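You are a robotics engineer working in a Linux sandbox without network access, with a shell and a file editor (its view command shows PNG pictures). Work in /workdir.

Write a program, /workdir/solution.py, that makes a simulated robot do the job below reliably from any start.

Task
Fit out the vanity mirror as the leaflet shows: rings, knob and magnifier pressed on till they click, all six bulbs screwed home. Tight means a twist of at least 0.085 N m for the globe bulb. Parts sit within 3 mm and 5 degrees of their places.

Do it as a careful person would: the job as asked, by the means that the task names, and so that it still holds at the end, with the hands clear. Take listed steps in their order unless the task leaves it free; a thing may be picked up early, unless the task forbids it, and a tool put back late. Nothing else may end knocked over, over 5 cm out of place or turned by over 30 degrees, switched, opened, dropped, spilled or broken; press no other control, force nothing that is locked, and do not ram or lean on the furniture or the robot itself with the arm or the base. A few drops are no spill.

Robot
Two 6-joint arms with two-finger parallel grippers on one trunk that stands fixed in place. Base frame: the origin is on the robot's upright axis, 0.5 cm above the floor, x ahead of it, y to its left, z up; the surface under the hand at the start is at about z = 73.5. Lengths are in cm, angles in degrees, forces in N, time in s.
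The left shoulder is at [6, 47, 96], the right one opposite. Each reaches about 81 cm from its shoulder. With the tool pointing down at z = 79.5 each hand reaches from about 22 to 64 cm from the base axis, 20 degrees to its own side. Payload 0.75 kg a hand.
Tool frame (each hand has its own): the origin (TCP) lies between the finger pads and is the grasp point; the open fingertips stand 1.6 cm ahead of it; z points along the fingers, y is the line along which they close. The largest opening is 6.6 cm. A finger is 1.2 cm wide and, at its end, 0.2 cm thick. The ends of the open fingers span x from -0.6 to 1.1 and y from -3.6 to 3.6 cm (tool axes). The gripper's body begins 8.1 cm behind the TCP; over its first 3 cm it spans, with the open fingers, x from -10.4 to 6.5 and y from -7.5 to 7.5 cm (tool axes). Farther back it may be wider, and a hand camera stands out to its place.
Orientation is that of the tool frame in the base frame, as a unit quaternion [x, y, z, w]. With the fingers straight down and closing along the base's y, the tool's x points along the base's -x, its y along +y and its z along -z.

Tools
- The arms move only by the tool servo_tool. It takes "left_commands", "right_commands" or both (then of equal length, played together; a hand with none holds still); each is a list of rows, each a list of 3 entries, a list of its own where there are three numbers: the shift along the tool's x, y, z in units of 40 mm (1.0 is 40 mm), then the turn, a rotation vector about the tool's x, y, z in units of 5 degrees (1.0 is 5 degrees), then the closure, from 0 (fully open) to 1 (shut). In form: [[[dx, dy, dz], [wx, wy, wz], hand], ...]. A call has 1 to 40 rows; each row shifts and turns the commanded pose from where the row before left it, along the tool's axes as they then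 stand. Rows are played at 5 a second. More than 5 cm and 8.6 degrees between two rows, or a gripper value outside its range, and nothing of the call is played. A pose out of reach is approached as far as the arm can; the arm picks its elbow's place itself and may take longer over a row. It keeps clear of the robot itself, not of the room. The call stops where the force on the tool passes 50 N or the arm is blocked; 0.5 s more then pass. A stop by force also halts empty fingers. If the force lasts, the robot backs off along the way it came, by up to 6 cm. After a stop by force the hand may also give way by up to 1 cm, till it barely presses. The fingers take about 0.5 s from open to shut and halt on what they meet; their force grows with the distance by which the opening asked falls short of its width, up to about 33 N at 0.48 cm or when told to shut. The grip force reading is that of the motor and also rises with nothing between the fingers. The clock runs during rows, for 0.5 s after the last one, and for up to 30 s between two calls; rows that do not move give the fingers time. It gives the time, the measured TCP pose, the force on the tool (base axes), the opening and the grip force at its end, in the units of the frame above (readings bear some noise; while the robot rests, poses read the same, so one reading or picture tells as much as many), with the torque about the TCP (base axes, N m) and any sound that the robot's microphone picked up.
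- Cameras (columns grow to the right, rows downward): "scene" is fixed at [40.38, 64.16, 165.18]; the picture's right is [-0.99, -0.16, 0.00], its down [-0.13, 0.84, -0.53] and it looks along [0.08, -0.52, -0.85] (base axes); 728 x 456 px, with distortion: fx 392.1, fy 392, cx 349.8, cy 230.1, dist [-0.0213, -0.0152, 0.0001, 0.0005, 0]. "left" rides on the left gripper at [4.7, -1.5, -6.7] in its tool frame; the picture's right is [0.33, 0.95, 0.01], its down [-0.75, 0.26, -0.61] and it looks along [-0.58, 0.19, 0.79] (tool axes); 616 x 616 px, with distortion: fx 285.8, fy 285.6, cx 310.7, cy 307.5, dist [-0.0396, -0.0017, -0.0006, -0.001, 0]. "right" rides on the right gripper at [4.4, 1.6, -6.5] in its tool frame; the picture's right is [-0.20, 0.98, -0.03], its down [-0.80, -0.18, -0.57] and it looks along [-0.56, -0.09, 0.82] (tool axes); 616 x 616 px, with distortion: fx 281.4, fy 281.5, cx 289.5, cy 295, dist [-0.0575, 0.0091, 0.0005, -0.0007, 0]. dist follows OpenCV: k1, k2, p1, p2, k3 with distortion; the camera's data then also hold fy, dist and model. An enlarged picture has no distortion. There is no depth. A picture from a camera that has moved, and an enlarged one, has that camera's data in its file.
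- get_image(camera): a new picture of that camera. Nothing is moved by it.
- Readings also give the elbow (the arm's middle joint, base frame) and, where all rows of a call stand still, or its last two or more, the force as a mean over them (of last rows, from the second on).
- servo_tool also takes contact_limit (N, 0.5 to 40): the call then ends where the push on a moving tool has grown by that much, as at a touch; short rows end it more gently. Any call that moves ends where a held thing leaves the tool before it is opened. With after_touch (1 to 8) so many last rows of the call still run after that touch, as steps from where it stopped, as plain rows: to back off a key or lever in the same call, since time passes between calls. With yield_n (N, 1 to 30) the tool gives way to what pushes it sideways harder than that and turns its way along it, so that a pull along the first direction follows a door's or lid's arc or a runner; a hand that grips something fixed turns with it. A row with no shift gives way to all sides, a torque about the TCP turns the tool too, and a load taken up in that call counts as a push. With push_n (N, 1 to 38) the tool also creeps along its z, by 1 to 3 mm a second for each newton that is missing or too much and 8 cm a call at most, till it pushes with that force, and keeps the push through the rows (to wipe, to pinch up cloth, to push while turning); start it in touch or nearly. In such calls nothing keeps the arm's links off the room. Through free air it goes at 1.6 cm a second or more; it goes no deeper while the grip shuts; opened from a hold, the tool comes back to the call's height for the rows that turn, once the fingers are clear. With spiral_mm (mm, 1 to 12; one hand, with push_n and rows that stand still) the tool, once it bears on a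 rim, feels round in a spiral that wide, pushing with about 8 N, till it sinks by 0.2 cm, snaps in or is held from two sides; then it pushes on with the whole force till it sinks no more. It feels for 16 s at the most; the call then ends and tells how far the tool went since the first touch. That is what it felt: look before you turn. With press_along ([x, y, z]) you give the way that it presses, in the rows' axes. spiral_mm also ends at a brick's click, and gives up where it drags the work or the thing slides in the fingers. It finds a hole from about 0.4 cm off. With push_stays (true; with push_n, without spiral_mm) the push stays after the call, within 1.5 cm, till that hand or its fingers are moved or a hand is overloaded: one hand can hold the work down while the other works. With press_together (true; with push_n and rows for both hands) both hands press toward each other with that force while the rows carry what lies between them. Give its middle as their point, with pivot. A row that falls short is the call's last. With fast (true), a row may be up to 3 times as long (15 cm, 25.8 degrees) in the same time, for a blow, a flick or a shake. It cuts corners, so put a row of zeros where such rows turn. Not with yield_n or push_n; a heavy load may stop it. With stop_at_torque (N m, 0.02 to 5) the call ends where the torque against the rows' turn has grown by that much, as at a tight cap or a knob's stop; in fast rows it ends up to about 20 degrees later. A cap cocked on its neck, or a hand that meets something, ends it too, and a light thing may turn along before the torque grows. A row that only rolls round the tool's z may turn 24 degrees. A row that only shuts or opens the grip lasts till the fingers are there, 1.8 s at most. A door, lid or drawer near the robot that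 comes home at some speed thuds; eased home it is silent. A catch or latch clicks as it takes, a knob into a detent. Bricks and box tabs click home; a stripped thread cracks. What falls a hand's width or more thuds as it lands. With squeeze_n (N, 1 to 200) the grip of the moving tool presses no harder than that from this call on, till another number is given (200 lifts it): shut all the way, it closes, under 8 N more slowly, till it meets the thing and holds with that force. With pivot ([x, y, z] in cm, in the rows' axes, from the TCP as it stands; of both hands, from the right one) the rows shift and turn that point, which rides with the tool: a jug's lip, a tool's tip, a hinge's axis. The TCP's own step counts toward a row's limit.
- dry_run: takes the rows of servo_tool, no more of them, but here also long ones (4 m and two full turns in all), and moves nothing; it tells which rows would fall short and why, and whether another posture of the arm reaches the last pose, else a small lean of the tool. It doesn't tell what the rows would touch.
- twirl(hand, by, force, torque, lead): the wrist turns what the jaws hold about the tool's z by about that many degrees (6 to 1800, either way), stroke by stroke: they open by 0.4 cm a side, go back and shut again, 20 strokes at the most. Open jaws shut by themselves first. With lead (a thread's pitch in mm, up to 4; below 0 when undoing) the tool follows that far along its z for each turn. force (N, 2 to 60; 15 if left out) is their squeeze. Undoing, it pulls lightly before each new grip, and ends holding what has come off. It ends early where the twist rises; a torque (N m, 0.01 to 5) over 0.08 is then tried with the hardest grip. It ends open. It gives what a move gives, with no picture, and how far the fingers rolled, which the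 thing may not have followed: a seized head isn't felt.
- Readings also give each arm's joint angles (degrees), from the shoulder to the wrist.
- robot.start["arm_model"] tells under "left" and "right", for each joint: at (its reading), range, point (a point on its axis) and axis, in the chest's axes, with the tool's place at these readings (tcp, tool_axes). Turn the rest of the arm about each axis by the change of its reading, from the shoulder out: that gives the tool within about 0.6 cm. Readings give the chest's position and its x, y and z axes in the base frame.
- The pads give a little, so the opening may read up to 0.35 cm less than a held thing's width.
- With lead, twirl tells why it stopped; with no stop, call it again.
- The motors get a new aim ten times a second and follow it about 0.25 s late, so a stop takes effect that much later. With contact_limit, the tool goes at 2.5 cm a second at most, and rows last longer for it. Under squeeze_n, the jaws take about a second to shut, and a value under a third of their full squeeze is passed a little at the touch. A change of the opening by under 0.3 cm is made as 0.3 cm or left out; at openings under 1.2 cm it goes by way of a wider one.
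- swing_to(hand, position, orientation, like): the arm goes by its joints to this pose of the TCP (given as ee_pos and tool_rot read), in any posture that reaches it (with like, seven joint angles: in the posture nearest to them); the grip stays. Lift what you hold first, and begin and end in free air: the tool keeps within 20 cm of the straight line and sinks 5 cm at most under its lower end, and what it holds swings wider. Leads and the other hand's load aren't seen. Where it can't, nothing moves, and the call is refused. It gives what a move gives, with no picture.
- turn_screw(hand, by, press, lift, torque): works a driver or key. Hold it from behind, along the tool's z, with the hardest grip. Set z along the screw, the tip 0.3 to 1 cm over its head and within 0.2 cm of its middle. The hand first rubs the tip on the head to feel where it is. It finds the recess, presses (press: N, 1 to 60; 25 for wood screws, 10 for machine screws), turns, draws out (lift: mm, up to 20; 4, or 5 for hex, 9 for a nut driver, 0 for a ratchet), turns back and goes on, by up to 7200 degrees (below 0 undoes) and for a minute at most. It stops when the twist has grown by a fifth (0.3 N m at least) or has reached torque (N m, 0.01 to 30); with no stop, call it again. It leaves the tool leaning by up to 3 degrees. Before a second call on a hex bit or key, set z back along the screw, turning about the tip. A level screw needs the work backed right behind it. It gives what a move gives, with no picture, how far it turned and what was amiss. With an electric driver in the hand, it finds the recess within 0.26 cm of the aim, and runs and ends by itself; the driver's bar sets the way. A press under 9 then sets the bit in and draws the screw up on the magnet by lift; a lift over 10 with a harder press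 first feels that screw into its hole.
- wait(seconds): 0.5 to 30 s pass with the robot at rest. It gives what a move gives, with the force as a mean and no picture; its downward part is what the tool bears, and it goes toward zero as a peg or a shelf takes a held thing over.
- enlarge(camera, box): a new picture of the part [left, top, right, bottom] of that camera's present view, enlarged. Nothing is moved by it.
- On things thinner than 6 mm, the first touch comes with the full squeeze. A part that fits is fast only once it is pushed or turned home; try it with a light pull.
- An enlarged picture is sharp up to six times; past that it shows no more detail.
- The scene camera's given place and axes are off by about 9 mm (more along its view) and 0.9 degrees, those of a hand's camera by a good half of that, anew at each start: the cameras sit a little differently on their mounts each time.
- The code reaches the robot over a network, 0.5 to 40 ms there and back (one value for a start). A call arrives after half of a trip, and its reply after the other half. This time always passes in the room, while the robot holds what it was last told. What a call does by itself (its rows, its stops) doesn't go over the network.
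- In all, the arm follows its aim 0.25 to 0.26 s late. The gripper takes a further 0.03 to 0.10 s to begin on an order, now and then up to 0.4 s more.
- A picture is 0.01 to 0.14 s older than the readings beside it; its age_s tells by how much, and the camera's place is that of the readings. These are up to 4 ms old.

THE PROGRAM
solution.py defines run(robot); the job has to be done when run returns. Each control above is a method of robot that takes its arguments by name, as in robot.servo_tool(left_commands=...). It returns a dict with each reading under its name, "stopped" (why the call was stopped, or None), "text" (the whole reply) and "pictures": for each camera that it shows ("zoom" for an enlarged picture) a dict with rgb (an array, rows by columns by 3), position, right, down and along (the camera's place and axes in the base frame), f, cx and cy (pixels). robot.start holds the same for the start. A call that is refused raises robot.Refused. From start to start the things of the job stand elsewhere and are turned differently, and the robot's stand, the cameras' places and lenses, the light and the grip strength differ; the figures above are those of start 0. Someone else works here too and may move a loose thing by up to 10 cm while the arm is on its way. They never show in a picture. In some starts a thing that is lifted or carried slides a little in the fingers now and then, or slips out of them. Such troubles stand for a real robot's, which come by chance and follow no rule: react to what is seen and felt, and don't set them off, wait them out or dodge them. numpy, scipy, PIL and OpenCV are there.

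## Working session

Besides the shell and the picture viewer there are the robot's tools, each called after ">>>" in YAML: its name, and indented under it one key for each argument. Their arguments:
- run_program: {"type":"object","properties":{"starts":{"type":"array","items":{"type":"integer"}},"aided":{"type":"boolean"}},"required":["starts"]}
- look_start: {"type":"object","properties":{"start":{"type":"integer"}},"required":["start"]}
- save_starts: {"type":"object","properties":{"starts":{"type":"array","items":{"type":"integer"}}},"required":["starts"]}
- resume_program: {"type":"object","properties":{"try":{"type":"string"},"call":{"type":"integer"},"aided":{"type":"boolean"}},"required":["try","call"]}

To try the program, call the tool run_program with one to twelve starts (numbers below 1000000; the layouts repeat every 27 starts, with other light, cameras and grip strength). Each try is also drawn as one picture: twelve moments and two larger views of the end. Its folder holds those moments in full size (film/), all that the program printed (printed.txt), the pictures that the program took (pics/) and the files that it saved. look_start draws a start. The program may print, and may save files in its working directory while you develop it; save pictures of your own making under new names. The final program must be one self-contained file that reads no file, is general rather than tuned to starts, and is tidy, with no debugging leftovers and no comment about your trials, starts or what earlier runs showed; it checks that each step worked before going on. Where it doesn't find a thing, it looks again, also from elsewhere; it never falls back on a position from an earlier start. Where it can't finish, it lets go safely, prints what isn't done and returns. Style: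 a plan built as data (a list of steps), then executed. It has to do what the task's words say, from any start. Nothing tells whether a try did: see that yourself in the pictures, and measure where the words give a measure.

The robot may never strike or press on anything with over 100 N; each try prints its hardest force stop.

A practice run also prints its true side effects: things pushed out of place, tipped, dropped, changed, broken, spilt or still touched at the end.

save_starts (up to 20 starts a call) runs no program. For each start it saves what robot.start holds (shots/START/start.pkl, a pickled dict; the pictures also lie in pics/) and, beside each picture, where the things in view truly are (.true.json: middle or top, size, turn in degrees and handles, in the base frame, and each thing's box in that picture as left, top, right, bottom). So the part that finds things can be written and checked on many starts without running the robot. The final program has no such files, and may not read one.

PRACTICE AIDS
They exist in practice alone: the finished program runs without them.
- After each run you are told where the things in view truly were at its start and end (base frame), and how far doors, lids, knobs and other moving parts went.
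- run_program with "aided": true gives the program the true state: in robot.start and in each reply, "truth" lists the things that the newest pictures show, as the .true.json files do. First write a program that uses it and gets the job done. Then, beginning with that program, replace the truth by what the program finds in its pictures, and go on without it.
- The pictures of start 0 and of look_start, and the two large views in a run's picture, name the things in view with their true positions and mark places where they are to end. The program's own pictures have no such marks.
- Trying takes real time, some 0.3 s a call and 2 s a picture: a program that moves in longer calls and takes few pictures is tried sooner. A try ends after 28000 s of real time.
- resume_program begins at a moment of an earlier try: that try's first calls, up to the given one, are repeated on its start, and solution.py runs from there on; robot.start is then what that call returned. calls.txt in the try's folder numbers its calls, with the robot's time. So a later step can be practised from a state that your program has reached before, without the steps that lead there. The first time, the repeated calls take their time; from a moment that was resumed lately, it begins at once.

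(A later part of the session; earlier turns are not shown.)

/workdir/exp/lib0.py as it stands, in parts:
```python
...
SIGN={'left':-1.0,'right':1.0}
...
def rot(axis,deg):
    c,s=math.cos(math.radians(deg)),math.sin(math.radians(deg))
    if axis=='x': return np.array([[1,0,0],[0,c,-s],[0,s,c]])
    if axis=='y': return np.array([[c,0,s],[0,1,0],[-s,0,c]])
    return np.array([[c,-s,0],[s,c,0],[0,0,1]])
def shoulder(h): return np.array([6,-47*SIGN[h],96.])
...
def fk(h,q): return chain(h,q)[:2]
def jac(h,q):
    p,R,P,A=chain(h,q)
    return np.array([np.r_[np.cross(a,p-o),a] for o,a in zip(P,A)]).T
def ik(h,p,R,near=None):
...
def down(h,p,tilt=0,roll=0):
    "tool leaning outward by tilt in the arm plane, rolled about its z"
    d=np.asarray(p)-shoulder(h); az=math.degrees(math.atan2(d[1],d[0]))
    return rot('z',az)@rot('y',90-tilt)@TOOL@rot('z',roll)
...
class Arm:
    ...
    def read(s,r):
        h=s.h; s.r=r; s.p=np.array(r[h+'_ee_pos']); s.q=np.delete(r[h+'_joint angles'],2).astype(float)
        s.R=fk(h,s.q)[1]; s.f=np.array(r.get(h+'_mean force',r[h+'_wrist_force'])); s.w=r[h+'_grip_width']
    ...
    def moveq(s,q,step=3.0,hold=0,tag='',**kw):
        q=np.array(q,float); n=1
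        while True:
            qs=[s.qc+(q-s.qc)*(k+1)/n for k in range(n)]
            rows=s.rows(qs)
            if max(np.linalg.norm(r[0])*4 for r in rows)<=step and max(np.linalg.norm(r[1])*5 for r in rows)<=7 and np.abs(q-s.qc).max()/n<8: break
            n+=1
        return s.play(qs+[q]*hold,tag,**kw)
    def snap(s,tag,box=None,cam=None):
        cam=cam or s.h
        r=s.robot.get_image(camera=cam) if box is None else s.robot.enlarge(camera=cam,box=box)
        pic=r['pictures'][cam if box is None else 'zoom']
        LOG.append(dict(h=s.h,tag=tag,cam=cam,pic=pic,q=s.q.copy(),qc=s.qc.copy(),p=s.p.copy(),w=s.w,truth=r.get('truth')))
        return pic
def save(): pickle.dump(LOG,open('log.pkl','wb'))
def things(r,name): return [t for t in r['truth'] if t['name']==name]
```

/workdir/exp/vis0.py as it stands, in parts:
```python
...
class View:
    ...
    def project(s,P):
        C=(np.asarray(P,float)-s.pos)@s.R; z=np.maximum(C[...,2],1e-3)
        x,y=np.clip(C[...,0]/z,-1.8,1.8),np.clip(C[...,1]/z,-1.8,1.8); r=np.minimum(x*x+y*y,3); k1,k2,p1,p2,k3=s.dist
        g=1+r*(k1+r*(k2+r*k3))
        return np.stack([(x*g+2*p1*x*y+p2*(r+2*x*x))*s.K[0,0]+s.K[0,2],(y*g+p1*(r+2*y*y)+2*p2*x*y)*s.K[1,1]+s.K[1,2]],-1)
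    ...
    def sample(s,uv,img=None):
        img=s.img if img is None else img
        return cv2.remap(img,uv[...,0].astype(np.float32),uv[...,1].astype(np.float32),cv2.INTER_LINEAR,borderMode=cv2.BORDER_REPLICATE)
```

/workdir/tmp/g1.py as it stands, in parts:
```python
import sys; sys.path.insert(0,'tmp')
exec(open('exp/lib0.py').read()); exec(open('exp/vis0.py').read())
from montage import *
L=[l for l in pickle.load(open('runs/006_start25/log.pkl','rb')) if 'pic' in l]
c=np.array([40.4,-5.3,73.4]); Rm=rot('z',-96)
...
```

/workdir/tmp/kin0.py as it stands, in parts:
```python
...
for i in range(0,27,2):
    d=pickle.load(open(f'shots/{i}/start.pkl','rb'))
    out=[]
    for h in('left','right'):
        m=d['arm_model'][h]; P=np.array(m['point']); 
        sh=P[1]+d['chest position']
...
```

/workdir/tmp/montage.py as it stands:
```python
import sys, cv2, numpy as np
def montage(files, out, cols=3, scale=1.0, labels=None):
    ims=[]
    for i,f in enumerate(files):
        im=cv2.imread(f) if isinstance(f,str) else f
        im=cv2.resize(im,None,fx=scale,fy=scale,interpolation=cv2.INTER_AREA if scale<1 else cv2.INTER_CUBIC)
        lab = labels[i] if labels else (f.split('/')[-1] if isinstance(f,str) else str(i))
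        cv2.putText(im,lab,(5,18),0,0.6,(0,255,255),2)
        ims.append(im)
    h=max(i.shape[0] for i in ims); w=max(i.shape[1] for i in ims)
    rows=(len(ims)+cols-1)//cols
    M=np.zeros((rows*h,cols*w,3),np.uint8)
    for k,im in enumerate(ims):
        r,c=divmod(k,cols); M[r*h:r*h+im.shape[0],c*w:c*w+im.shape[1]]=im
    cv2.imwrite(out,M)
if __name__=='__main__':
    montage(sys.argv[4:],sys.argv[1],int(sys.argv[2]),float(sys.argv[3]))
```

View /workdir/tmp/m0.png

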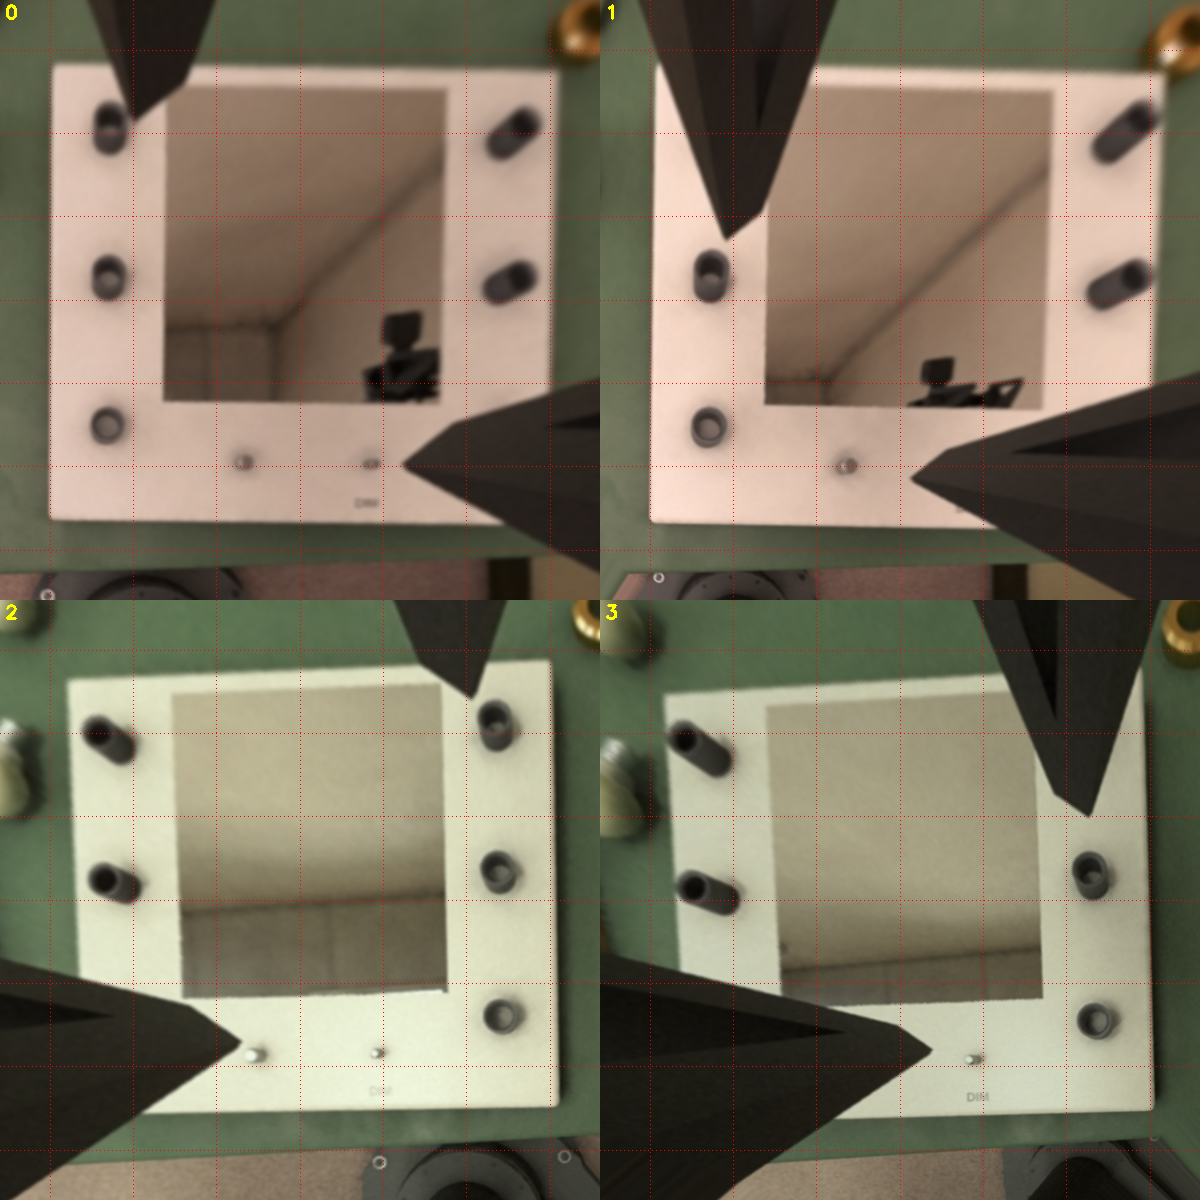

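```bash
cd /workdir; cat >> exp/vis0.py <<'E'
def circle(r,z,n=48):
    a=np.linspace(0,2*np.pi,n,endpoint=False); return np.c_[r*np.cos(a),r*np.sin(a),np.full(n,z)]
def outline(proj,P,gap=3.0):
    "points of P on the convex outline, evenly spaced in the picture, with outward normals"
    uv=proj(P); idx=cv2.convexHull(uv.astype(np.float32),returnPoints=False,clockwise=False)[:,0]
    idx=np.r_[idx,idx[0]]; seg=np.diff(uv[idx],axis=0); ln=np.linalg.norm(seg,axis=1)+1e-9; s=np.r_[0,np.cumsum(ln)]
    n=int(np.clip(s[-1]/gap,12,80)); t=(np.arange(n)+.5)*s[-1]/n; k=np.clip(np.searchsorted(s,t)-1,0,len(ln)-1); w=((t-s[k])/ln[k])[:,None]
    Q=P[idx[k]]*(1-w)+P[idx[k+1]]*w; N=np.c_[seg[k,1],-seg[k,0]]/ln[k,None]
    if np.sum(N*(proj(Q)-uv.mean(0)))<0: N=-N
    return Q,N
def edges(v,uv,N,reach,img,sign=1,least=0.0):
    "offset along N of the strongest rise of img"
    t=np.arange(-reach-1,reach+1.01,0.5); S=uv[:,None]+t[None,:,None]*N[:,None]
    val=v.sample(S,img); g=(val[:,2:]-val[:,:-2]); g=np.linalg.norm(g,axis=2) if g.ndim==3 else (np.abs(g) if sign==0 else g*sign); t=t[1:-1]
    k=np.argmax((g*np.exp(-0.25*(t/reach)**2))[:,1:-1],1)+1; i=np.arange(len(uv)); a,b,c=g[i,k-1],g[i,k],g[i,k+1]
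    off=t[k]+0.25*np.clip((a-c)/np.minimum(a-2*b+c,-1e-6),-2,2)
    h,w=v.rgb.shape[:2]
    ok=(b>least)&(b>=a)&(b>=c)&(uv[:,0]>3)&(uv[:,1]>3)&(uv[:,0]<w-4)&(uv[:,1]<h-4)
    return off,ok,b
E
cat > tmp/g2.py <<'E'
import sys; sys.path.insert(0,'tmp')
exec(open('exp/lib0.py').read()); exec(open('exp/vis0.py').read())
from montage import *
L=[l for l in pickle.load(open('runs/006_start25/log.pkl','rb')) if 'pic' in l]
c=np.array([40.4,-5.3,73.4]); Rm=rot('z',-96)
V=[View(l['pic']) for l in L]
fm={}
for h in SIGN:
    mx=np.max([v.img.mean(2) for v,l in zip(V,L) if l['h']==h],0); m=(mx<62).astype(np.uint8); m=cv2.morphologyEx(m,cv2.MORPH_OPEN,np.ones((3,3))); fm[h]=cv2.dilate(m,np.ones((15,15))).astype(np.float32)
names='sx y0 y1 y2 sr sh pax pay par pah pbx pby pbr pbh gx gy0 gy1 ri'.split()
G0=np.array([11.7,-7.9,1.0,9.8,1.0,1.6,-3.3,-9.8,.42,.9,4.2,-9.8,.3,.9,8.2,-6.2,12.3,.72])
def parts(G):
    g=dict(zip(names,G)); out=[]
    for sx in(-1,1):
        for y in('y0','y1','y2'): out.append(('s',np.r_[circle(g['sr'],0),circle(g['sr'],g['sh'])]+[sx*g['sx'],g[y],0]))
    for p in('pa','pb'): out.append(('p',np.r_[circle(g[p+'r'],0),circle(g[p+'r'],g[p+'h'])]+[g[p+'x'],g[p+'y'],0]))
    def rect(x,y0,y1,z):
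        C=np.array([[-x,y0,z],[x,y0,z],[x,y1,z],[-x,y1,z]]); t=np.linspace(.05,.95,24)[:,None]
        return [C[i]*(1-t)+C[(i+1)%4]*t for i in range(4)]
    for r in rect(g['gx'],g['gy0'],g['gy1'],0.0): out.append(('g',r))
    return out
def world(P,v,x):  # x: camera-centred correction
    W=P@Rm.T+c+[0,0,2.6]; return (W-v.pos)@Rot.from_rotvec(x[:3],degrees=True).as_matrix().T+v.pos+x[3:]
X=np.zeros((len(V),6)); G=G0.copy()
def lin(G):
    base=np.concatenate([p for _,p in parts(G)]); return base
def corr(v,h,x,G,reach):
    pr=lambda P:v.project(world(P,v,x)); lum=np.log(v.img.mean(2)+20); gam=v.img.mean(2)
    A=[];Ns=[];T=[];Wt=[];off0=0; tot=len(lin(G))
    for kind,P in parts(G):
        z=((world(P,v,x)-v.pos)@v.R[:,2]); uv=pr(P)
        if z.min()>2 and (kind=='g' or (uv.min()>-40 and uv.max()<660)):
            if kind=='g': Q=P; d=np.gradient(uv,axis=0); N=np.c_[d[:,1],-d[:,0]]; N/=np.linalg.norm(N,axis=1,keepdims=True)+1e-9; idx=np.arange(len(P))
            else:
                idx=cv2.convexHull(uv.astype(np.float32),returnPoints=False)[:,0]; d=np.roll(uv,-1,0)-np.roll(uv,1,0); keep=(idx%48!=0)&(idx%48!=47); idx=idx[keep][::2]; N=np.c_[d[idx,1],-d[idx,0]]; N/=np.linalg.norm(N,axis=1,keepdims=True)+1e-9; N*=np.sign(np.sum(N*(uv[idx]-uv.mean(0)),1))[:,None]
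            if not(kind=='p' and reach>4):
                o,ok,b=edges(v,uv[idx],N,reach,gam,0 if kind=='g' else 1,4)
                ok&=v.sample(uv[idx][None],fm[h])[0]<.1
                A+=list(idx[ok]+off0); Ns+=list(N[ok]); T+=list((uv[idx]+o[:,None]*N)[ok]); Wt+=[{'s':1,'p':.6,'g':.7}[kind]]*ok.sum()
        off0+=len(P)
    return np.array(A,int),np.array(Ns),np.array(T),np.array(Wt)
def res(v,x,P,C): return np.sum((v.project(world(P[C[0]],v,x))-C[2])*C[1],1)*C[3]
P=lin(G)
for k,(v,l) in enumerate(zip(V,L)):
    if k%13: X[k]=X[k-1]
    for reach in(22,22,14,14,8,5,3):
        C=corr(v,l['h'],X[k],G,reach); X[k]=least_squares(lambda x:np.r_[res(v,x,P,C),x[:3]/3,x[3:]/1.5],X[k],loss='soft_l1',f_scale=reach/6).x
use=[k for k in range(len(V))]
for it in range(5):
    Cs=[corr(V[k],L[k]['h'],X[k],G,3) for k in use]
    def f(z):
        P=lin(z[:len(G)]); xs=z[len(G):].reshape(-1,6)
        return np.concatenate([res(V[k],x,P,C) for k,x,C in zip(use,xs,Cs)]+[(z[:len(G)]-G0)*.3,[(z[0]-11.7)*1e3,(z[2]-1.0)*1e3]])
    z=np.r_[G,X[use].ravel()]
    for _ in range(3):
        r=f(z); J=np.array([(f(z+1e-3*e)-r)/1e-3 for e in np.eye(len(z))]).T; w=1/(1+(r/.5)**2); w[-2:]=1
        z=z-np.linalg.solve(J.T@(J*w[:,None])+1e-3*np.eye(len(z)),J.T@(w*r))
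    G=z[:len(G)]; X[use]=z[len(G):].reshape(-1,6)
print(dict(zip(names,G.round(3).tolist())))
P=lin(G); ims=[]
for k,C in zip(use,Cs):
    r=res(V[k],X[k],P,C); print(k,L[k]['h'],len(r),np.median(np.abs(r)).round(2),X[k],L[k]['q'])
    im=V[k].rgb[...,::-1].copy(); im=cv2.resize(im,None,fx=2,fy=2)
    for u in V[k].project(world(P,V[k],X[k])): cv2.circle(im,(int(u[0]*2+1),int(u[1]*2+1)),1,(0,0,255),-1)
    ims.append(im[:800])
pickle.dump((G,X),open('tmp/g2.pkl','wb'))
montage([ims[2],ims[19]],'tmp/m0.png',2,.75)
E
time python3 tmp/g2.py
```

```text
{'sx': 11.7, 'y0': -7.565, 'y1': 1.0, 'y2': 9.558, 'sr': 1.002, 'sh': 1.567, 'pax': -3.543, 'pay': -9.581, 'par': 0.453, 'pah': 0.872, 'pbx': 4.24, 'pby': -9.552, 'pbr': 0.198, 'pbh': 0.847, 'gx': 8.368, 'gy0': -5.937, 'gy1': 12.802, 'ri': 0.72}
0 left 233 0.19 [ 0.09 -1.55 -0.57 -0.9  -0.07 -0.34] [57.9 28.9 59.2 -0.1 91.6  0.2]
1 left 187 0.11 [ 0.21 -1.1  -0.93 -0.71 -0.08  0.  ] [58.  31.4 73.5 -0.1 74.2  0.1]
2 left 163 0.1 [ 0.12 -1.03 -1.15 -0.72 -0.05  0.05] [58.  35.4 78.3 -0.1 65.3  0.1]
3 left 145 0.29 [-1.5  -1.69 -1.32 -0.92  0.33 -0.16] [58.  35.7 78.3 -0.1 65.4 39.7]
4 left 205 0.11 [ 0.25 -0.84 -1.13 -0.56 -0.05  0.15] [ 58.   36.   78.3  -0.3  65.5 -39.7]
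5 left 158 0.16 [ 0.2  -1.04 -1.46 -0.82 -0.03  0.02] [ 58.   26.3 103.2  -0.1  27.1  -0.5]
6 left 251 0.19 [ 0.25 -1.05 -1.54 -0.96 -0.12 -0.03] [ 57.9  22.2 118.   -2.9  -3.6   2.7]
7 left 122 0.1 [ 0.56 -1.01 -1.06 -0.86 -0.07  0.02] [48.6 38.2 73.8  0.1 52.6 -0.1]
8 left 115 0.11 [ 0.62 -1.03 -1.28 -0.97 -0.07  0.01] [48.6 32.7 93.7  0.3 20.3 -0.5]
9 left 119 0.4 [ 2.19 -2.14 -0.15 -1.1  -0.67  0.24] [64.4 42.4 68.6 -0.6 43.9  0.5]
10 left 113 0.43 [ 3.55 -2.53  1.19 -1.53 -1.25  0.36] [64.5 38.6 88.1 -1.6 10.2  1.5]
11 left 162 0.11 [ 0.46 -1.33 -0.61 -0.78 -0.03 -0.1 ] [56.7 40.3 52.5 -0.1 62.1 -0.1]
12 left 193 0.13 [ 0.22 -1.09 -1.24 -0.72 -0.13 -0.1 ] [ 53.1   9.4 107.5   0.1  54.3  -0.1]
13 right 233 0.12 [-1.94 -1.35  0.96 -0.18  0.54 -0.77] [50.1 10.1 87.1 -0.1 81.8  0.1]
14 right 195 0.11 [-1.81 -1.21  1.61 -0.14  0.49 -0.67] [50.1 15.6 99.1 -0.1 64.2  0.2]
15 right 128 0.52 [-3.64 -2.36  1.87 -0.58  0.84 -0.27] [ 50.   21.4 103.2  -0.2  54.3   0.2]
16 right 155 0.24 [-1.72 -1.54  1.98 -0.13  0.31 -0.94] [ 50.1  21.7 103.2   0.   54.6  39.5]
17 right 228 0.22 [-1.87 -1.09  1.95 -0.38  0.56 -0.51] [ 50.2  21.8 103.2  -0.2  54.6 -39.7]
18 right 158 0.21 [-1.41 -0.62  2.42 -0.17  0.64 -0.4 ] [ 50.2  13.6 123.8  -0.2  18.7  -0.4]
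19 right 224 0.26 [-1.17 -0.32  2.82 -0.35  0.83 -0.23] [ 50.2  11.  137.3   0.6 -12.4  -0.8]
20 right 100 0.15 [-1.84 -0.61  1.88 -0.18  0.66 -0.49] [40.5 25.3 96.7  0.1 42.7 -0.1]
21 right 65 0.32 [-0.5  -5.23  2.37 -1.16  0.59 -1.28] [ 40.4  21.4 113.1  -0.6  11.9   0.8]
22 right 115 0.3 [-3.58 -1.38  1.3  -0.62  1.14 -0.11] [59.3 26.  98.5 -0.8 30.2  0.4]
23 right 111 0.3 [-2.84 -1.1   1.53 -0.82  1.23 -0.11] [ 59.2  24.9 113.1   2.4  -1.4  -2.8]
24 right 156 0.11 [-1.61 -1.11  1.66 -0.28  0.58 -0.65] [50.6 23.8 84.5 -0.1 48.7 -0.2]
25 right 169 0.1 [-1.86 -0.85  1.83  0.04  0.48 -0.52] [ 41.8  -4.9 124.7   0.   50.5   0. ]
real	0m11.549s
user	0m12.954s
sys	0m0.301s
```

View /workdir/tmp/m0.png

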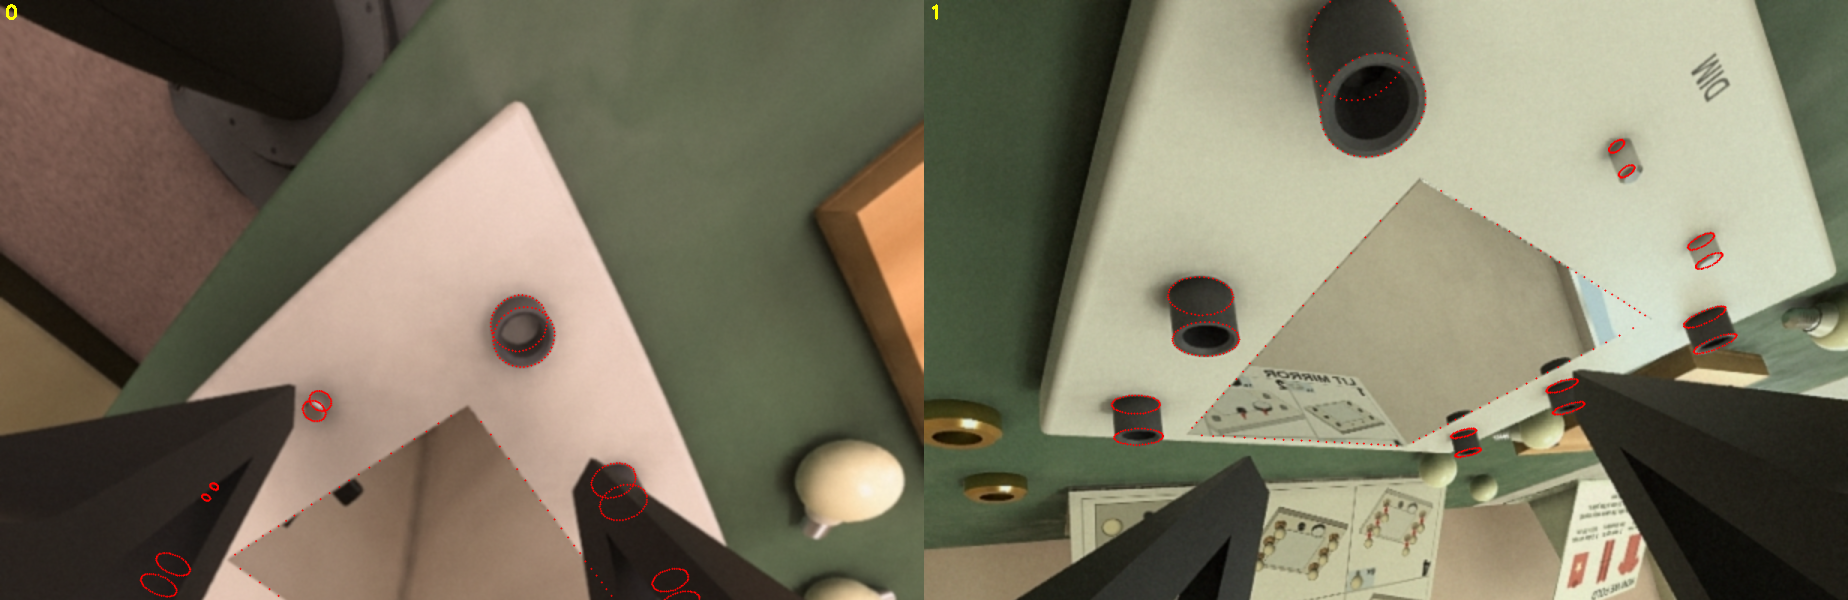

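```bash
cd /workdir
cat > exp/e2.py <<'E'
def run(robot):
    arms={h:Arm(robot,h) for h in SIGN}
    m=things(robot.start,'vanity mirror')[0]; c=np.array(m['centre']); Rm=rot('z',m['yaw'])
    for h,a in arms.items(): a.moveq([10,0,80,0,90,10])
    def zoom(a,tag,P,rad):
        v=View(a.snap(tag+'_full')); u=v.project(P); s=max(52,rad*v.K[0,0]/np.linalg.norm(P-v.pos))
        a.snap(tag,[int(np.clip(u[0]-s,0,616)),int(np.clip(u[1]-s,0,616)),int(np.clip(u[0]+s,0,616)),int(np.clip(u[1]+s,0,616))])
    def go(a,p,tilt,roll=0):
        q=ik(a.h,p,down(a.h,p,tilt,roll)); a.moveq(q,hold=2)
    a=arms['right']
    for name,idx,rad in(('trim ring',1,4),('dimmer knob',0,3.5),('magnifying mirror',0,5)):
        ts=things(robot.start,name); t=min(ts,key=lambda t:abs(t['centre'][0]-44)); P=np.array(t['centre']); d=P-shoulder('right'); d[2]=0; d/=np.linalg.norm(d)
        go(a,P+[0,0,12],0); go(a,P+[0,0,6],0); zoom(a,name,P,rad)
        go(a,P-d*4+[0,0,5],35); zoom(a,name+' side',P,rad); go(a,P+[0,0,12],0)
    for nm,loc in(('sock',[11.7,-7.56,1.3]),('pegb',[4.24,-9.55,.9]),('pega',[-3.54,-9.55,.9])):
        P=c+Rm@loc; d=P-shoulder('right'); d[2]=0; d/=np.linalg.norm(d)
        go(a,P+[0,0,10],0); go(a,P+d*2+[0,0,5],0); zoom(a,nm,P,2.5); go(a,P-d*2+[0,0,4],35); zoom(a,nm+' side',P,2.5)
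    P=c+Rm@[9,-10,7]; go(a,P,0,60)
    for g in(0,.25,.5,.75,1):
        a.grip=g; a.moveq(a.qc,hold=6); a.snap(f'fing{g}'); print(g,a.w,a.r['right_grip_force'])
    a.grip=0; a.moveq([10,0,80,0,90,10])
    a=arms['left']
    for t in things(robot.start,'globe bulb'):
        P=np.array(t['centre']); print(t)
        if P[0]>55 or t['tilt']<10: continue
        d=P-shoulder('left'); d[2]=0; d/=np.linalg.norm(d)
        go(a,P+[0,0,14],0); go(a,P+d*3+[0,0,8],0); zoom(a,'bulb',P,5.5); go(a,P+[0,0,14],0)
    b=arms['right']
    go(a,np.array([40,3,100.]),0,0); go(b,np.array([36,-7,99.]),45,0)
    for roll in(0,45,90,135):
        go(a,np.array([40,3,100.]),0,roll-60); b.snap('other')
    save()
E
cat exp/lib0.py exp/vis0.py exp/e2.py > solution.py
```

```text
(no output)
```

>>> run_program:
  starts: [25]
  aided: true

```text
start 25: the program ran to its end; ended at 106 s after 84 calls; force stops 0; side effects: none; picture: runs/007_start25/film.png
truly, at the start (base frame, cm): vanity mirror middle [40.4, -5.3, 75.5], turned -96.0 degrees; trim ring middle [28.5, -30.4, 74.1], turned -8.0 degrees; trim ring middle [44.3, -31.1, 74.1], turned -152.0 degrees; trim ring middle [67.8, -24.5, 74.1], turned 77.0 degrees; trim ring middle [52.9, -34.0, 74.1], turned 2.0 degrees; trim ring middle [48.5, -38.6, 74.1], turned 32.0 degrees; trim ring middle [56.1, -25.2, 74.1], turned -147.0 degrees; globe bulb middle [30.5, 21.8, 75.1], turned -148.0 degrees; globe bulb middle [46.2, 28.3, 77.2], turned -1.0 degrees; globe bulb middle [73.0, 31.3, 75.1], turned -53.0 degrees; globe bulb middle [62.6, 13.6, 75.0], turned -45.0 degrees; globe bulb middle [42.7, 39.7, 75.1], turned 76.0 degrees; globe bulb middle [51.2, 14.4, 75.1], turned -117.0 degrees; dimmer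 knob middle [34.2, -48.3, 74.3], turned -93.0 degrees; magnifying mirror middle [55.7, -41.7, 74.2], turned 21.0 degrees; bulb rack middle [46.6, 24.8, 74.5], turned -83.0 degrees
truly, at the end (base frame, cm): vanity mirror middle [40.4, -5.3, 75.5], turned -96.0 degrees; trim ring middle [28.5, -30.4, 74.1], turned -8.0 degrees; trim ring middle [49.5, -26.5, 74.1], turned -154.0 degrees; trim ring middle [67.8, -24.5, 74.1], turned 77.0 degrees; trim ring middle [52.9, -34.0, 74.1], turned 2.0 degrees; trim ring middle [48.5, -38.6, 74.1], turned 32.0 degrees; trim ring middle [56.1, -25.2, 74.1], turned -147.0 degrees; globe bulb middle [30.5, 21.8, 75.1], turned -148.0 degrees; globe bulb middle [46.2, 28.3, 77.2], turned -1.0 degrees; globe bulb middle [73.0, 31.3, 75.1], turned -53.0 degrees; globe bulb middle [62.6, 13.6, 75.0], turned -45.0 degrees; globe bulb middle [42.7, 39.7, 75.1], turned 76.0 degrees; globe bulb middle [51.2, 14.4, 75.1], turned -117.0 degrees; dimmer knob middle [34.2, -48.3, 74.3], turned -93.0 degrees; magnifying mirror middle [55.7, -41.7, 74.2], turned 21.0 degrees; bulb rack middle [46.6, 24.8, 74.5], turned -83.0 degrees
0 6.59 0.1
0.25 4.99 0.0
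0.5 3.3 0.0
0.75 1.7 0.1
1 0.0 26.4
{'name': 'globe bulb', 'centre': [30.5, 21.8, 75.1], 'size': [4.0, 3.8, 6.5], 'yaw': -148.0, 'tilt': 80, 'foot_top_z': [72.6, 77.5]}
{'name': 'globe bulb', 'centre': [46.2, 28.3, 77.2], 'size': [4.0, 3.8, 6.5], 'yaw': -1.0, 'tilt': 0, 'foot_top_z': [73.9, 80.4]}
{'name': 'globe bulb', 'centre': [73.0, 31.3, 75.1], 'size': [4.0, 3.8, 6.5], 'yaw': -53.0, 'tilt': 80, 'foot_top_z': [72.6, 77.5]}
{'name': 'globe bulb', 'centre': [62.6, 13.6, 75.0], 'size': [4.0, 3.8, 6.5], 'yaw': -45.0, 'tilt': 72, 'foot_top_z': [72.1, 77.8]}
{'name': 'globe bulb', 'centre': [42.7, 39.7, 75.1], 'size': [4.0, 3.8, 6.5], 'yaw': 76.0, 'tilt': 80, 'foot_top_z': [72.6, 77.5]}
{'name': 'globe bulb', 'centre': [51.2, 14.4, 75.1], 'size': [4.0, 3.8, 6.5], 'yaw': -117.0, 'tilt': 80, 'foot_top_z': [72.6, 77.5]}
```

```bash
cd /workdir; python3 - <<'E'
import sys,glob,pickle; sys.path.insert(0,'tmp')
from montage import *
L=[l for l in pickle.load(open('runs/007_start25/log.pkl','rb')) if 'pic' in l and not l['tag'].endswith('_full')]
print([l['tag'] for l in L])
S=[l for l in L if not l['tag'].startswith(('fing','other'))]
montage([l['pic']['rgb'][::-1,::-1,::-1].copy() for l in S],'tmp/m0.png',5,0.6,[l['tag'] for l in S])
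S=[l for l in L if l['tag'].startswith(('fing','other'))]; S=[S[i] for i in(0,2,4,5,6,8)]
montage([(255*(l['pic']['rgb'][...,::-1]/255)**.6).astype(np.uint8) for l in S],'tmp/m1.png',3,0.85,[l['tag'] for l in S])
E
```

```text
['trim ring', 'trim ring side', 'dimmer knob', 'dimmer knob side', 'magnifying mirror', 'magnifying mirror side', 'sock', 'sock side', 'pegb', 'pegb side', 'pega', 'pega side', 'fing0', 'fing0.25', 'fing0.5', 'fing0.75', 'fing1', 'bulb', 'bulb', 'bulb', 'other', 'other', 'other', 'other']
```

View /workdir/tmp/m0.png

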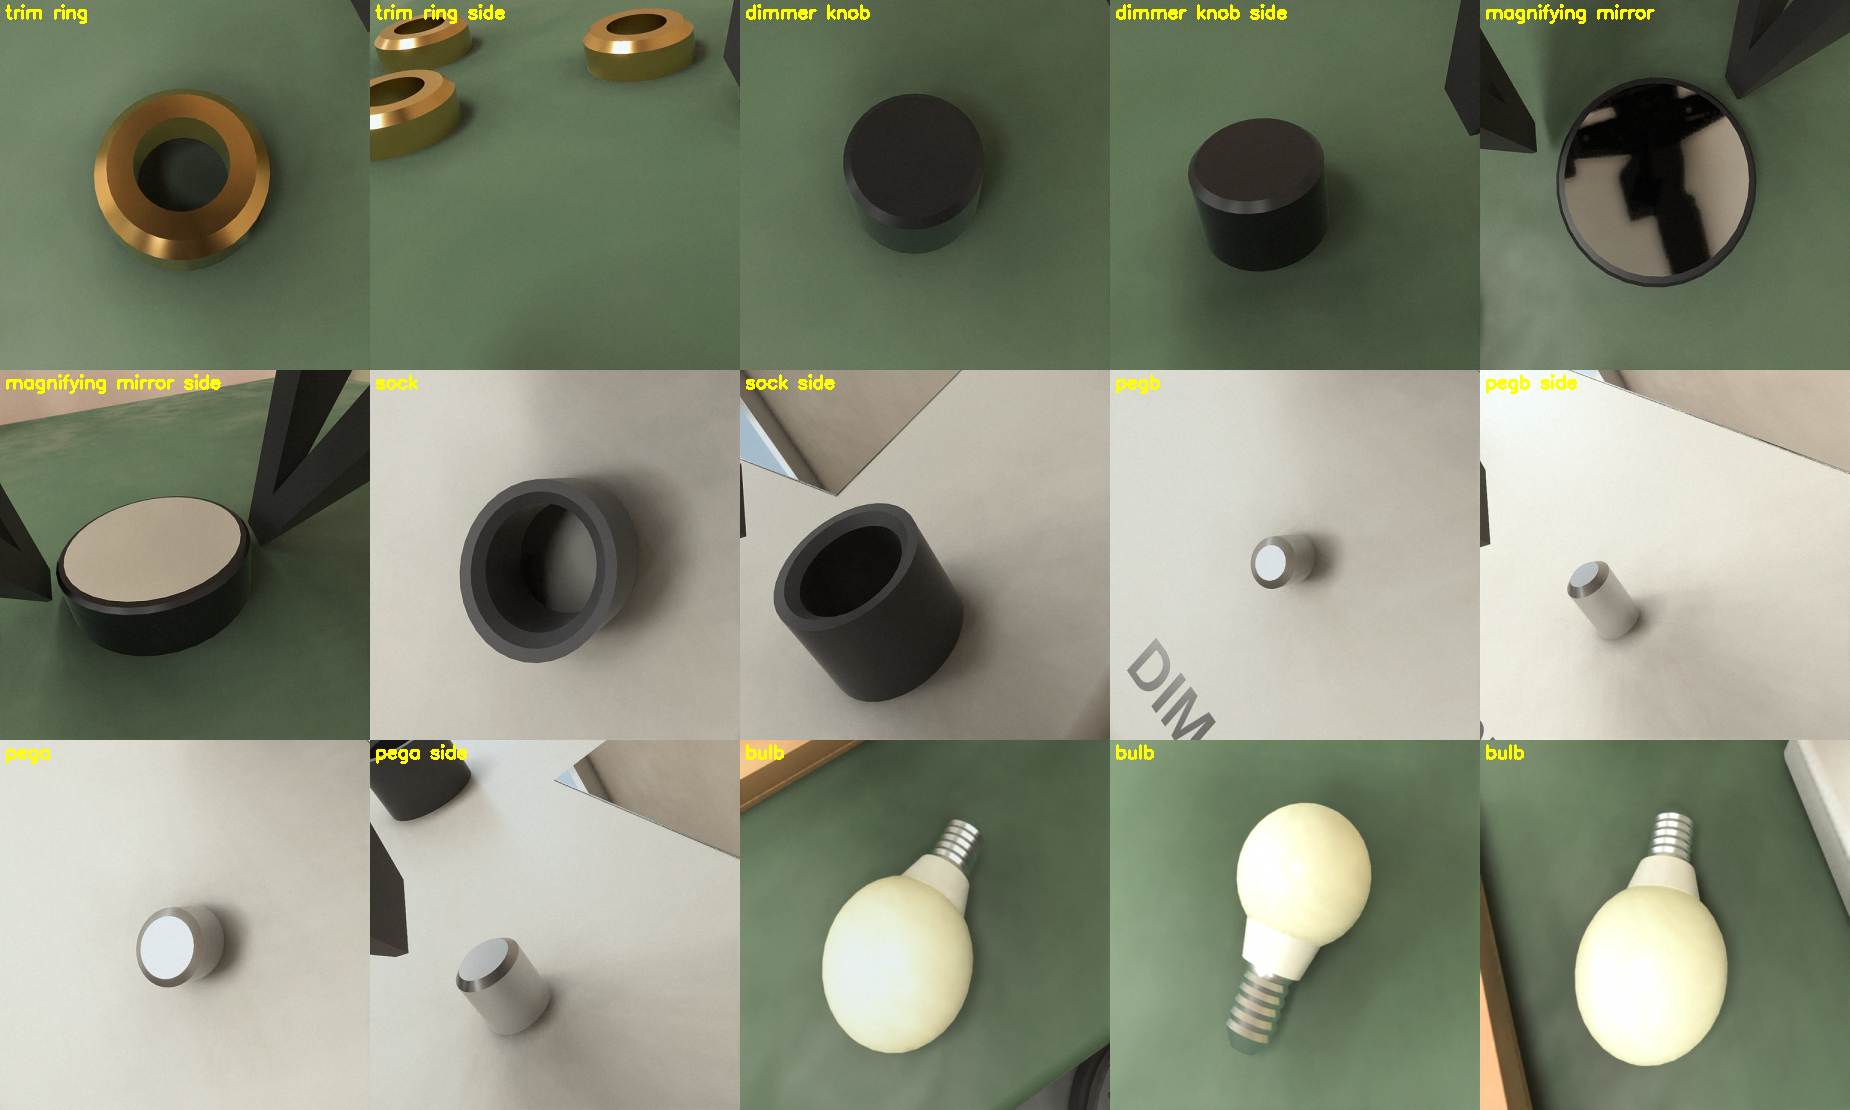

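View /workdir/tmp/m1.png

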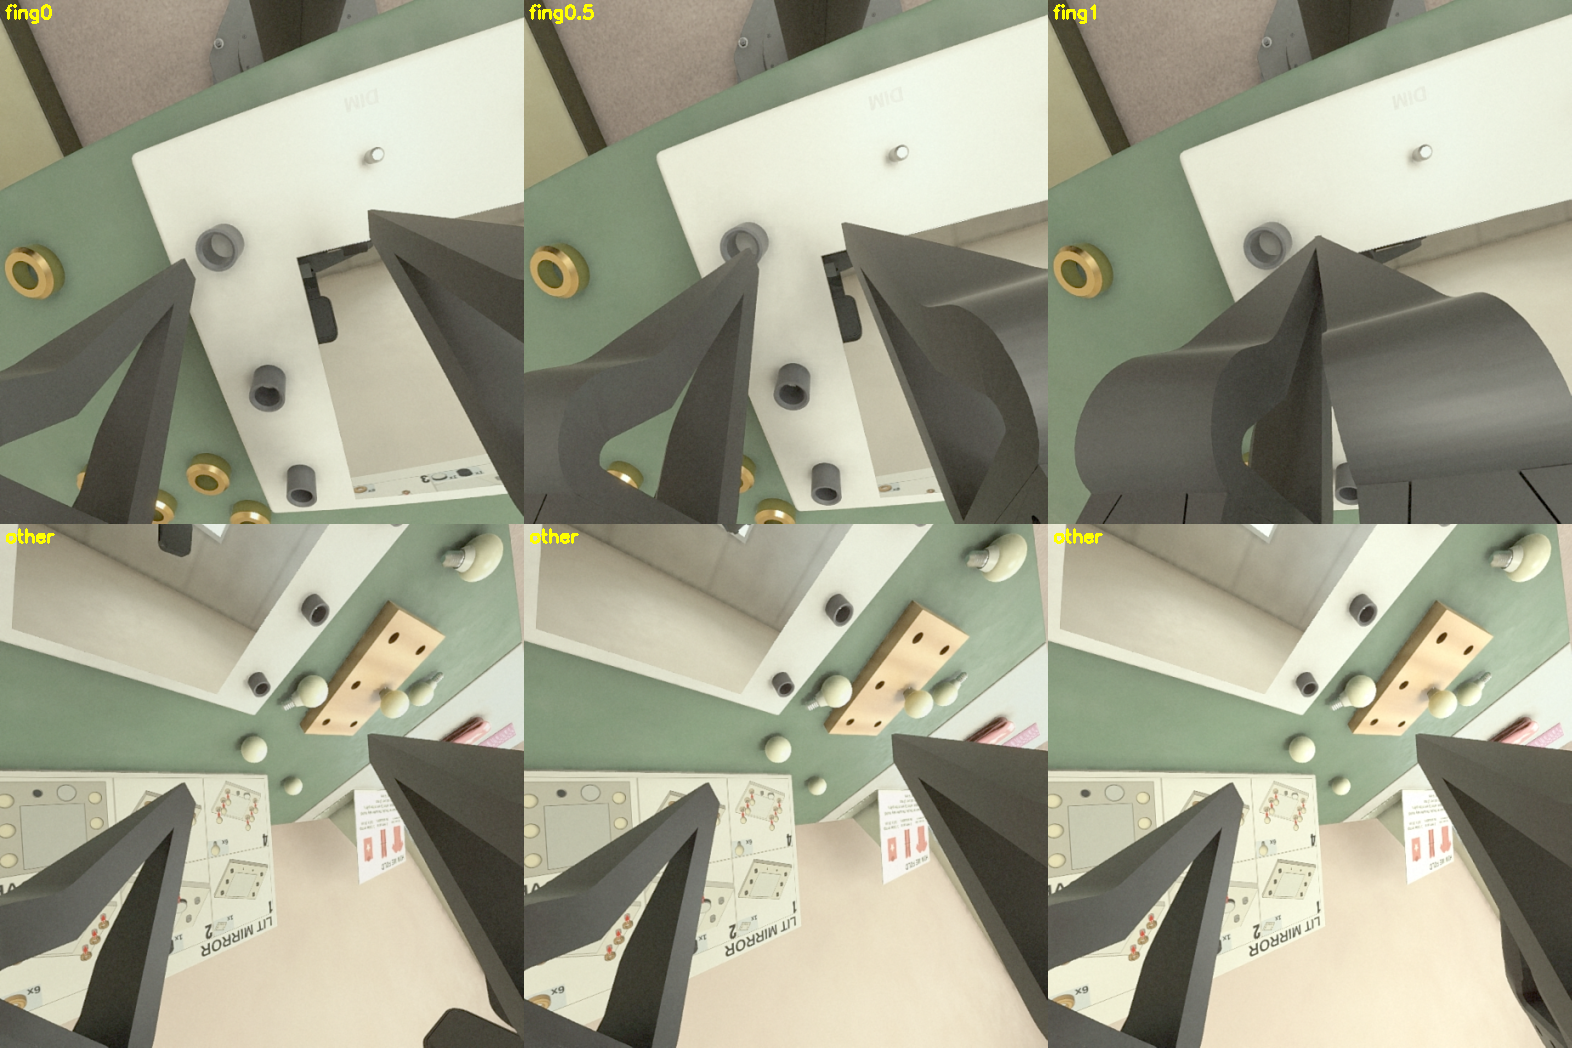

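```bash
cd /workdir
cat > tmp/f1.py <<'E'
import sys; sys.path.insert(0,'tmp')
exec(open('exp/lib0.py').read()); exec(open('exp/vis0.py').read())
from montage import *
items=[]
def add(pic,h,q,p,w,grp):
    v=View(pic); R=fk(h,q)[1]; v.pos=R.T@(v.pos-p); v.R=R.T@v.R; items.append((v,w,grp,h))
for i in range(27):
    d=pickle.load(open(f'shots/{i}/start.pkl','rb'))
    for h in SIGN: add(d['pictures'][h],h,np.delete(d['arm_model'][h]['at'],2),np.array(d[h+'_ee_pos']),6.6,(i,h))
for l in pickle.load(open('runs/007_start25/log.pkl','rb')):
    if l['tag'] in('fing0','fing0.25','fing0.5'): add(l['pic'],l['h'],l['q'],l['p'],l['w'],(25,'right'))
# G: tip +x, tip thickness, tip -x, ridge slope x, ridge slope y, inner slope x, tip z, inner y
G0=np.array([.6,.2,-.6,.15,.4,-.15,1.6,0.0]); 
def lines(G,w):
    out=[]
    for s in(-1,1):
        y=s*(w/2+G[7]); a=np.array([G[0],y+s*G[1],G[6]]); b=np.array([G[2],y,G[6]]); c=np.array([G[0],y,G[6]]); 
        inside=np.array([0,y+s*.3,0.5])
        for p,q,n in((a,a+np.array([G[3],s*G[4],-1])*3.0,14),(b,b+np.array([G[5],0,-1])*3.5,14),(c,b,6)):
            t=np.linspace(.12,.88,n)[:,None]; out.append((p+(q-p)*t,inside))
    return out
def pr(v,x,P): return v.project((P-v.pos-x[3:])@Rot.from_rotvec(x[:3],degrees=True).as_matrix()+v.pos)
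def pts(v,x,G,w):
    U=[];N=[]
    for P,i in lines(G,w):
        u=pr(v,x,P); d=np.gradient(u,axis=0); n=np.c_[d[:,1],-d[:,0]]; n/=np.linalg.norm(n,axis=1,keepdims=True)
        if n[0]@(u[0]-pr(v,x,i))<0:n=-n
        U.append(u);N.append(n)
    return np.concatenate(U),np.concatenate(N)
grps=sorted({g for _,_,g,_ in items}); X={g:np.zeros(6) for g in grps}; G=G0.copy()
def coarse(v,w,G):
    lum=np.log(cv2.GaussianBlur(v.img.mean(2),(0,0),1.5)+10); U,N=pts(v,np.zeros(6),G,w); P=np.concatenate([p for p,_ in lines(G,w)])
    g=np.mgrid[-1:1.01:.1,-1:1.01:.1,-1.2:1.21:.2].reshape(3,-1).T@v.R.T; u=v.project(P[None]-g[:,None])
    sc=np.clip(v.sample(u+4*N,lum)-v.sample(u-4*N,lum),-.5,.5).mean(1); return np.r_[0,0,0,g[sc.argmax()]]
allP=lambda G,w:np.concatenate([p for p,_ in lines(G,w)])
for it,reach in enumerate((12,12,8,8,5,5,3,3)):
    if it in(0,4):
        for v,w,g,h in items:
            if w>6.5: X[g]=coarse(v,w,G)
    Cs=[]
    for v,w,g,h in items:
        U,N=pts(v,X[g],G,w); o,ok,b=edges(v,U,N,reach,v.img.mean(2),1,4); Cs.append((U+o[:,None]*N,N,ok))
    for _ in range(3):
        n=len(G)+6*len(grps); A=np.zeros((n,n)); B=np.zeros(n); meds=[]
        for (v,w,g,h),(T,N,ok) in zip(items,Cs):
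            f=lambda z:np.sum((pr(v,z[len(G):],allP(z[:len(G)],w))-T)*N,1)[ok]
            z=np.r_[G,X[g]]; r=f(z); J=np.array([(f(z+1e-4*e)-r)/1e-4 for e in np.eye(len(z))]).T; wt=1/(1+(r/(reach/4))**2)/.5**2; ix=np.r_[np.arange(len(G)),len(G)+6*grps.index(g)+np.arange(6)]
            A[np.ix_(ix,ix)]+=J.T@(J*wt[:,None]); B[ix]+=J.T@(wt*r); meds.append(np.median(abs(r)))
        z=np.r_[G-G0,np.concatenate([X[g] for g in grps])]; pw=np.r_[np.ones(len(G))*4,np.tile([1/.3**2]*3+[1/.3**2]*3,len(grps))]
        d=-np.linalg.solve(A+np.diag(pw),B+pw*z); G=G+d[:len(G)]
        for k,g in enumerate(grps): X[g]=X[g]+d[len(G)+6*k:][:6]
    print(it,G.round(3).tolist(),np.median(meds).round(2),np.max(meds).round(2))
XX=np.array([X[g] for g in grps]); print(XX[::2].mean(0),XX[1::2].mean(0),XX.std(0),np.abs(XX).max(0)); print(np.array(meds)); print(X[(25,'left')],X[(25,'right')])
ims=[]
for k in(0,7,54,56):
    v,w,g,h=items[k]; im=cv2.resize((255*(v.rgb[...,::-1]/255)**.6).astype(np.uint8),None,fx=2,fy=2)
    for u in pts(v,X[g],G,w)[0]: cv2.circle(im,(int(u[0]*2+1),int(u[1]*2+1)),2,(0,0,255),-1)
    ims.append(im[380:950,100:1150])
montage(ims,'tmp/m0.png',2,.7)
E
time python3 tmp/f1.py
python3 - <<'E'
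exec(open('/workdir/exp/lib0.py').read())
L=[l for l in pickle.load(open('/workdir/runs/006_start25/log.pkl','rb'))+pickle.load(open('/workdir/runs/007_start25/log.pkl','rb')) if 'r' in l and l['h']+'_mean force' in l['r']]
for h in SIGN:
    T=[];E=[]
    for l in L:
        if l['h']!=h: continue
        J=jac(h,l['q']); J[:3]/=100; T.append(-J.T@np.r_[l['r'][h+'_mean force'],l['r'][h+'_torque']]); E.append(np.radians(l['qc']-l['q']))
    T=np.array(T);E=np.array(E)
    for j in range(6):
        k=np.polyfit(E[:,j],T[:,j],1); print(h,j,k,'zero at',np.degrees(-k[1]/k[0]).round(2),'res',np.std(T[:,j]-np.polyval(k,E[:,j])).round(2),'range',np.percentile(T[:,j],[3,97]))
E
```

```text
0 [0.85, -0.209, -0.356, 0.249, 0.32, -0.169, 2.272, 0.17] 0.19 0.87
1 [0.796, -0.206, -0.374, 0.238, 0.34, -0.166, 2.265, 0.169] 0.21 0.65
2 [0.792, -0.213, -0.378, 0.238, 0.338, -0.168, 2.285, 0.176] 0.21 0.7
3 [0.79, -0.214, -0.379, 0.238, 0.339, -0.168, 2.288, 0.178] 0.21 0.7
4 [0.806, -0.247, -0.381, 0.238, 0.335, -0.169, 2.299, 0.184] 0.2 0.59
5 [0.783, -0.22, -0.394, 0.24, 0.333, -0.168, 2.312, 0.187] 0.2 0.64
6 [0.794, -0.243, -0.391, 0.238, 0.338, -0.171, 2.314, 0.191] 0.2 0.64
7 [0.788, -0.248, -0.399, 0.238, 0.337, -0.17, 2.327, 0.196] 0.21 0.6
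[ 0.79  0.04 -0.02 -0.01  0.13 -0.06] [-0.91 -0.05 -0.07  0.01 -0.08  0.05] [0.94 0.3  0.29 0.4  0.32 0.65] [1.53 0.72 0.71 1.12 0.74 1.68]
[0.24 0.21 0.23 0.15 0.23 0.23 0.14 0.23 0.29 0.23 0.19 0.15 0.22 0.15 0.17 0.23 0.29 0.14 0.14 0.17 0.16 0.27 0.16 0.17 0.21 0.21 0.2  0.14 0.22 0.09 0.22 0.17 0.15 0.23 0.16 0.28 0.14 0.19 0.17
 0.25 0.34 0.35 0.19 0.21 0.09 0.18 0.19 0.29 0.15 0.36 0.1  0.44 0.2  0.26 0.36 0.42 0.6 ]
[ 0.68  0.36 -0.33 -0.25  0.11  0.38] [-0.68  0.51 -0.01  0.3  -0.25 -0.27]
left 0 [20.73 -0.03] zero at 0.08 res 0.09 range [-0.17  0.17]
left 1 [17.71 -0.19] zero at 0.6 res 0.73 range [-1.5  1. ]
left 2 [73.44 -0.11] zero at 0.09 res 1.3 range [-2.89  2.07]
left 3 [-0.09  0.01] zero at 4.08 res 0.06 range [-0.11  0.1 ]
left 4 [-2.33 -0.11] zero at -2.64 res 1.01 range [-2.1   1.44]
left 5 [ 0.35 -0.  ] zero at 0.77 res 0.03 range [-0.05  0.05]
right 0 [-0.1  -0.04] zero at -20.16 res 0.21 range [-0.36  0.41]
right 1 [-3.62 -0.28] zero at -4.37 res 2.44 range [-1.56  2.87]
right 2 [-0.24  0.16] zero at 38.0 res 2.2 range [-2.7  2.9]
right 3 [0.12 0.04] zero at -21.24 res 0.11 range [-0.12  0.27]
right 4 [1.44 0.08] zero at -3.16 res 1.0 range [-2.16  1.25]
right 5 [0.05 0.01] zero at -8.89 res 0.1 range [-0.04  0.05]
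real	0m9.361s
user	0m8.670s
sys	0m0.893s
```

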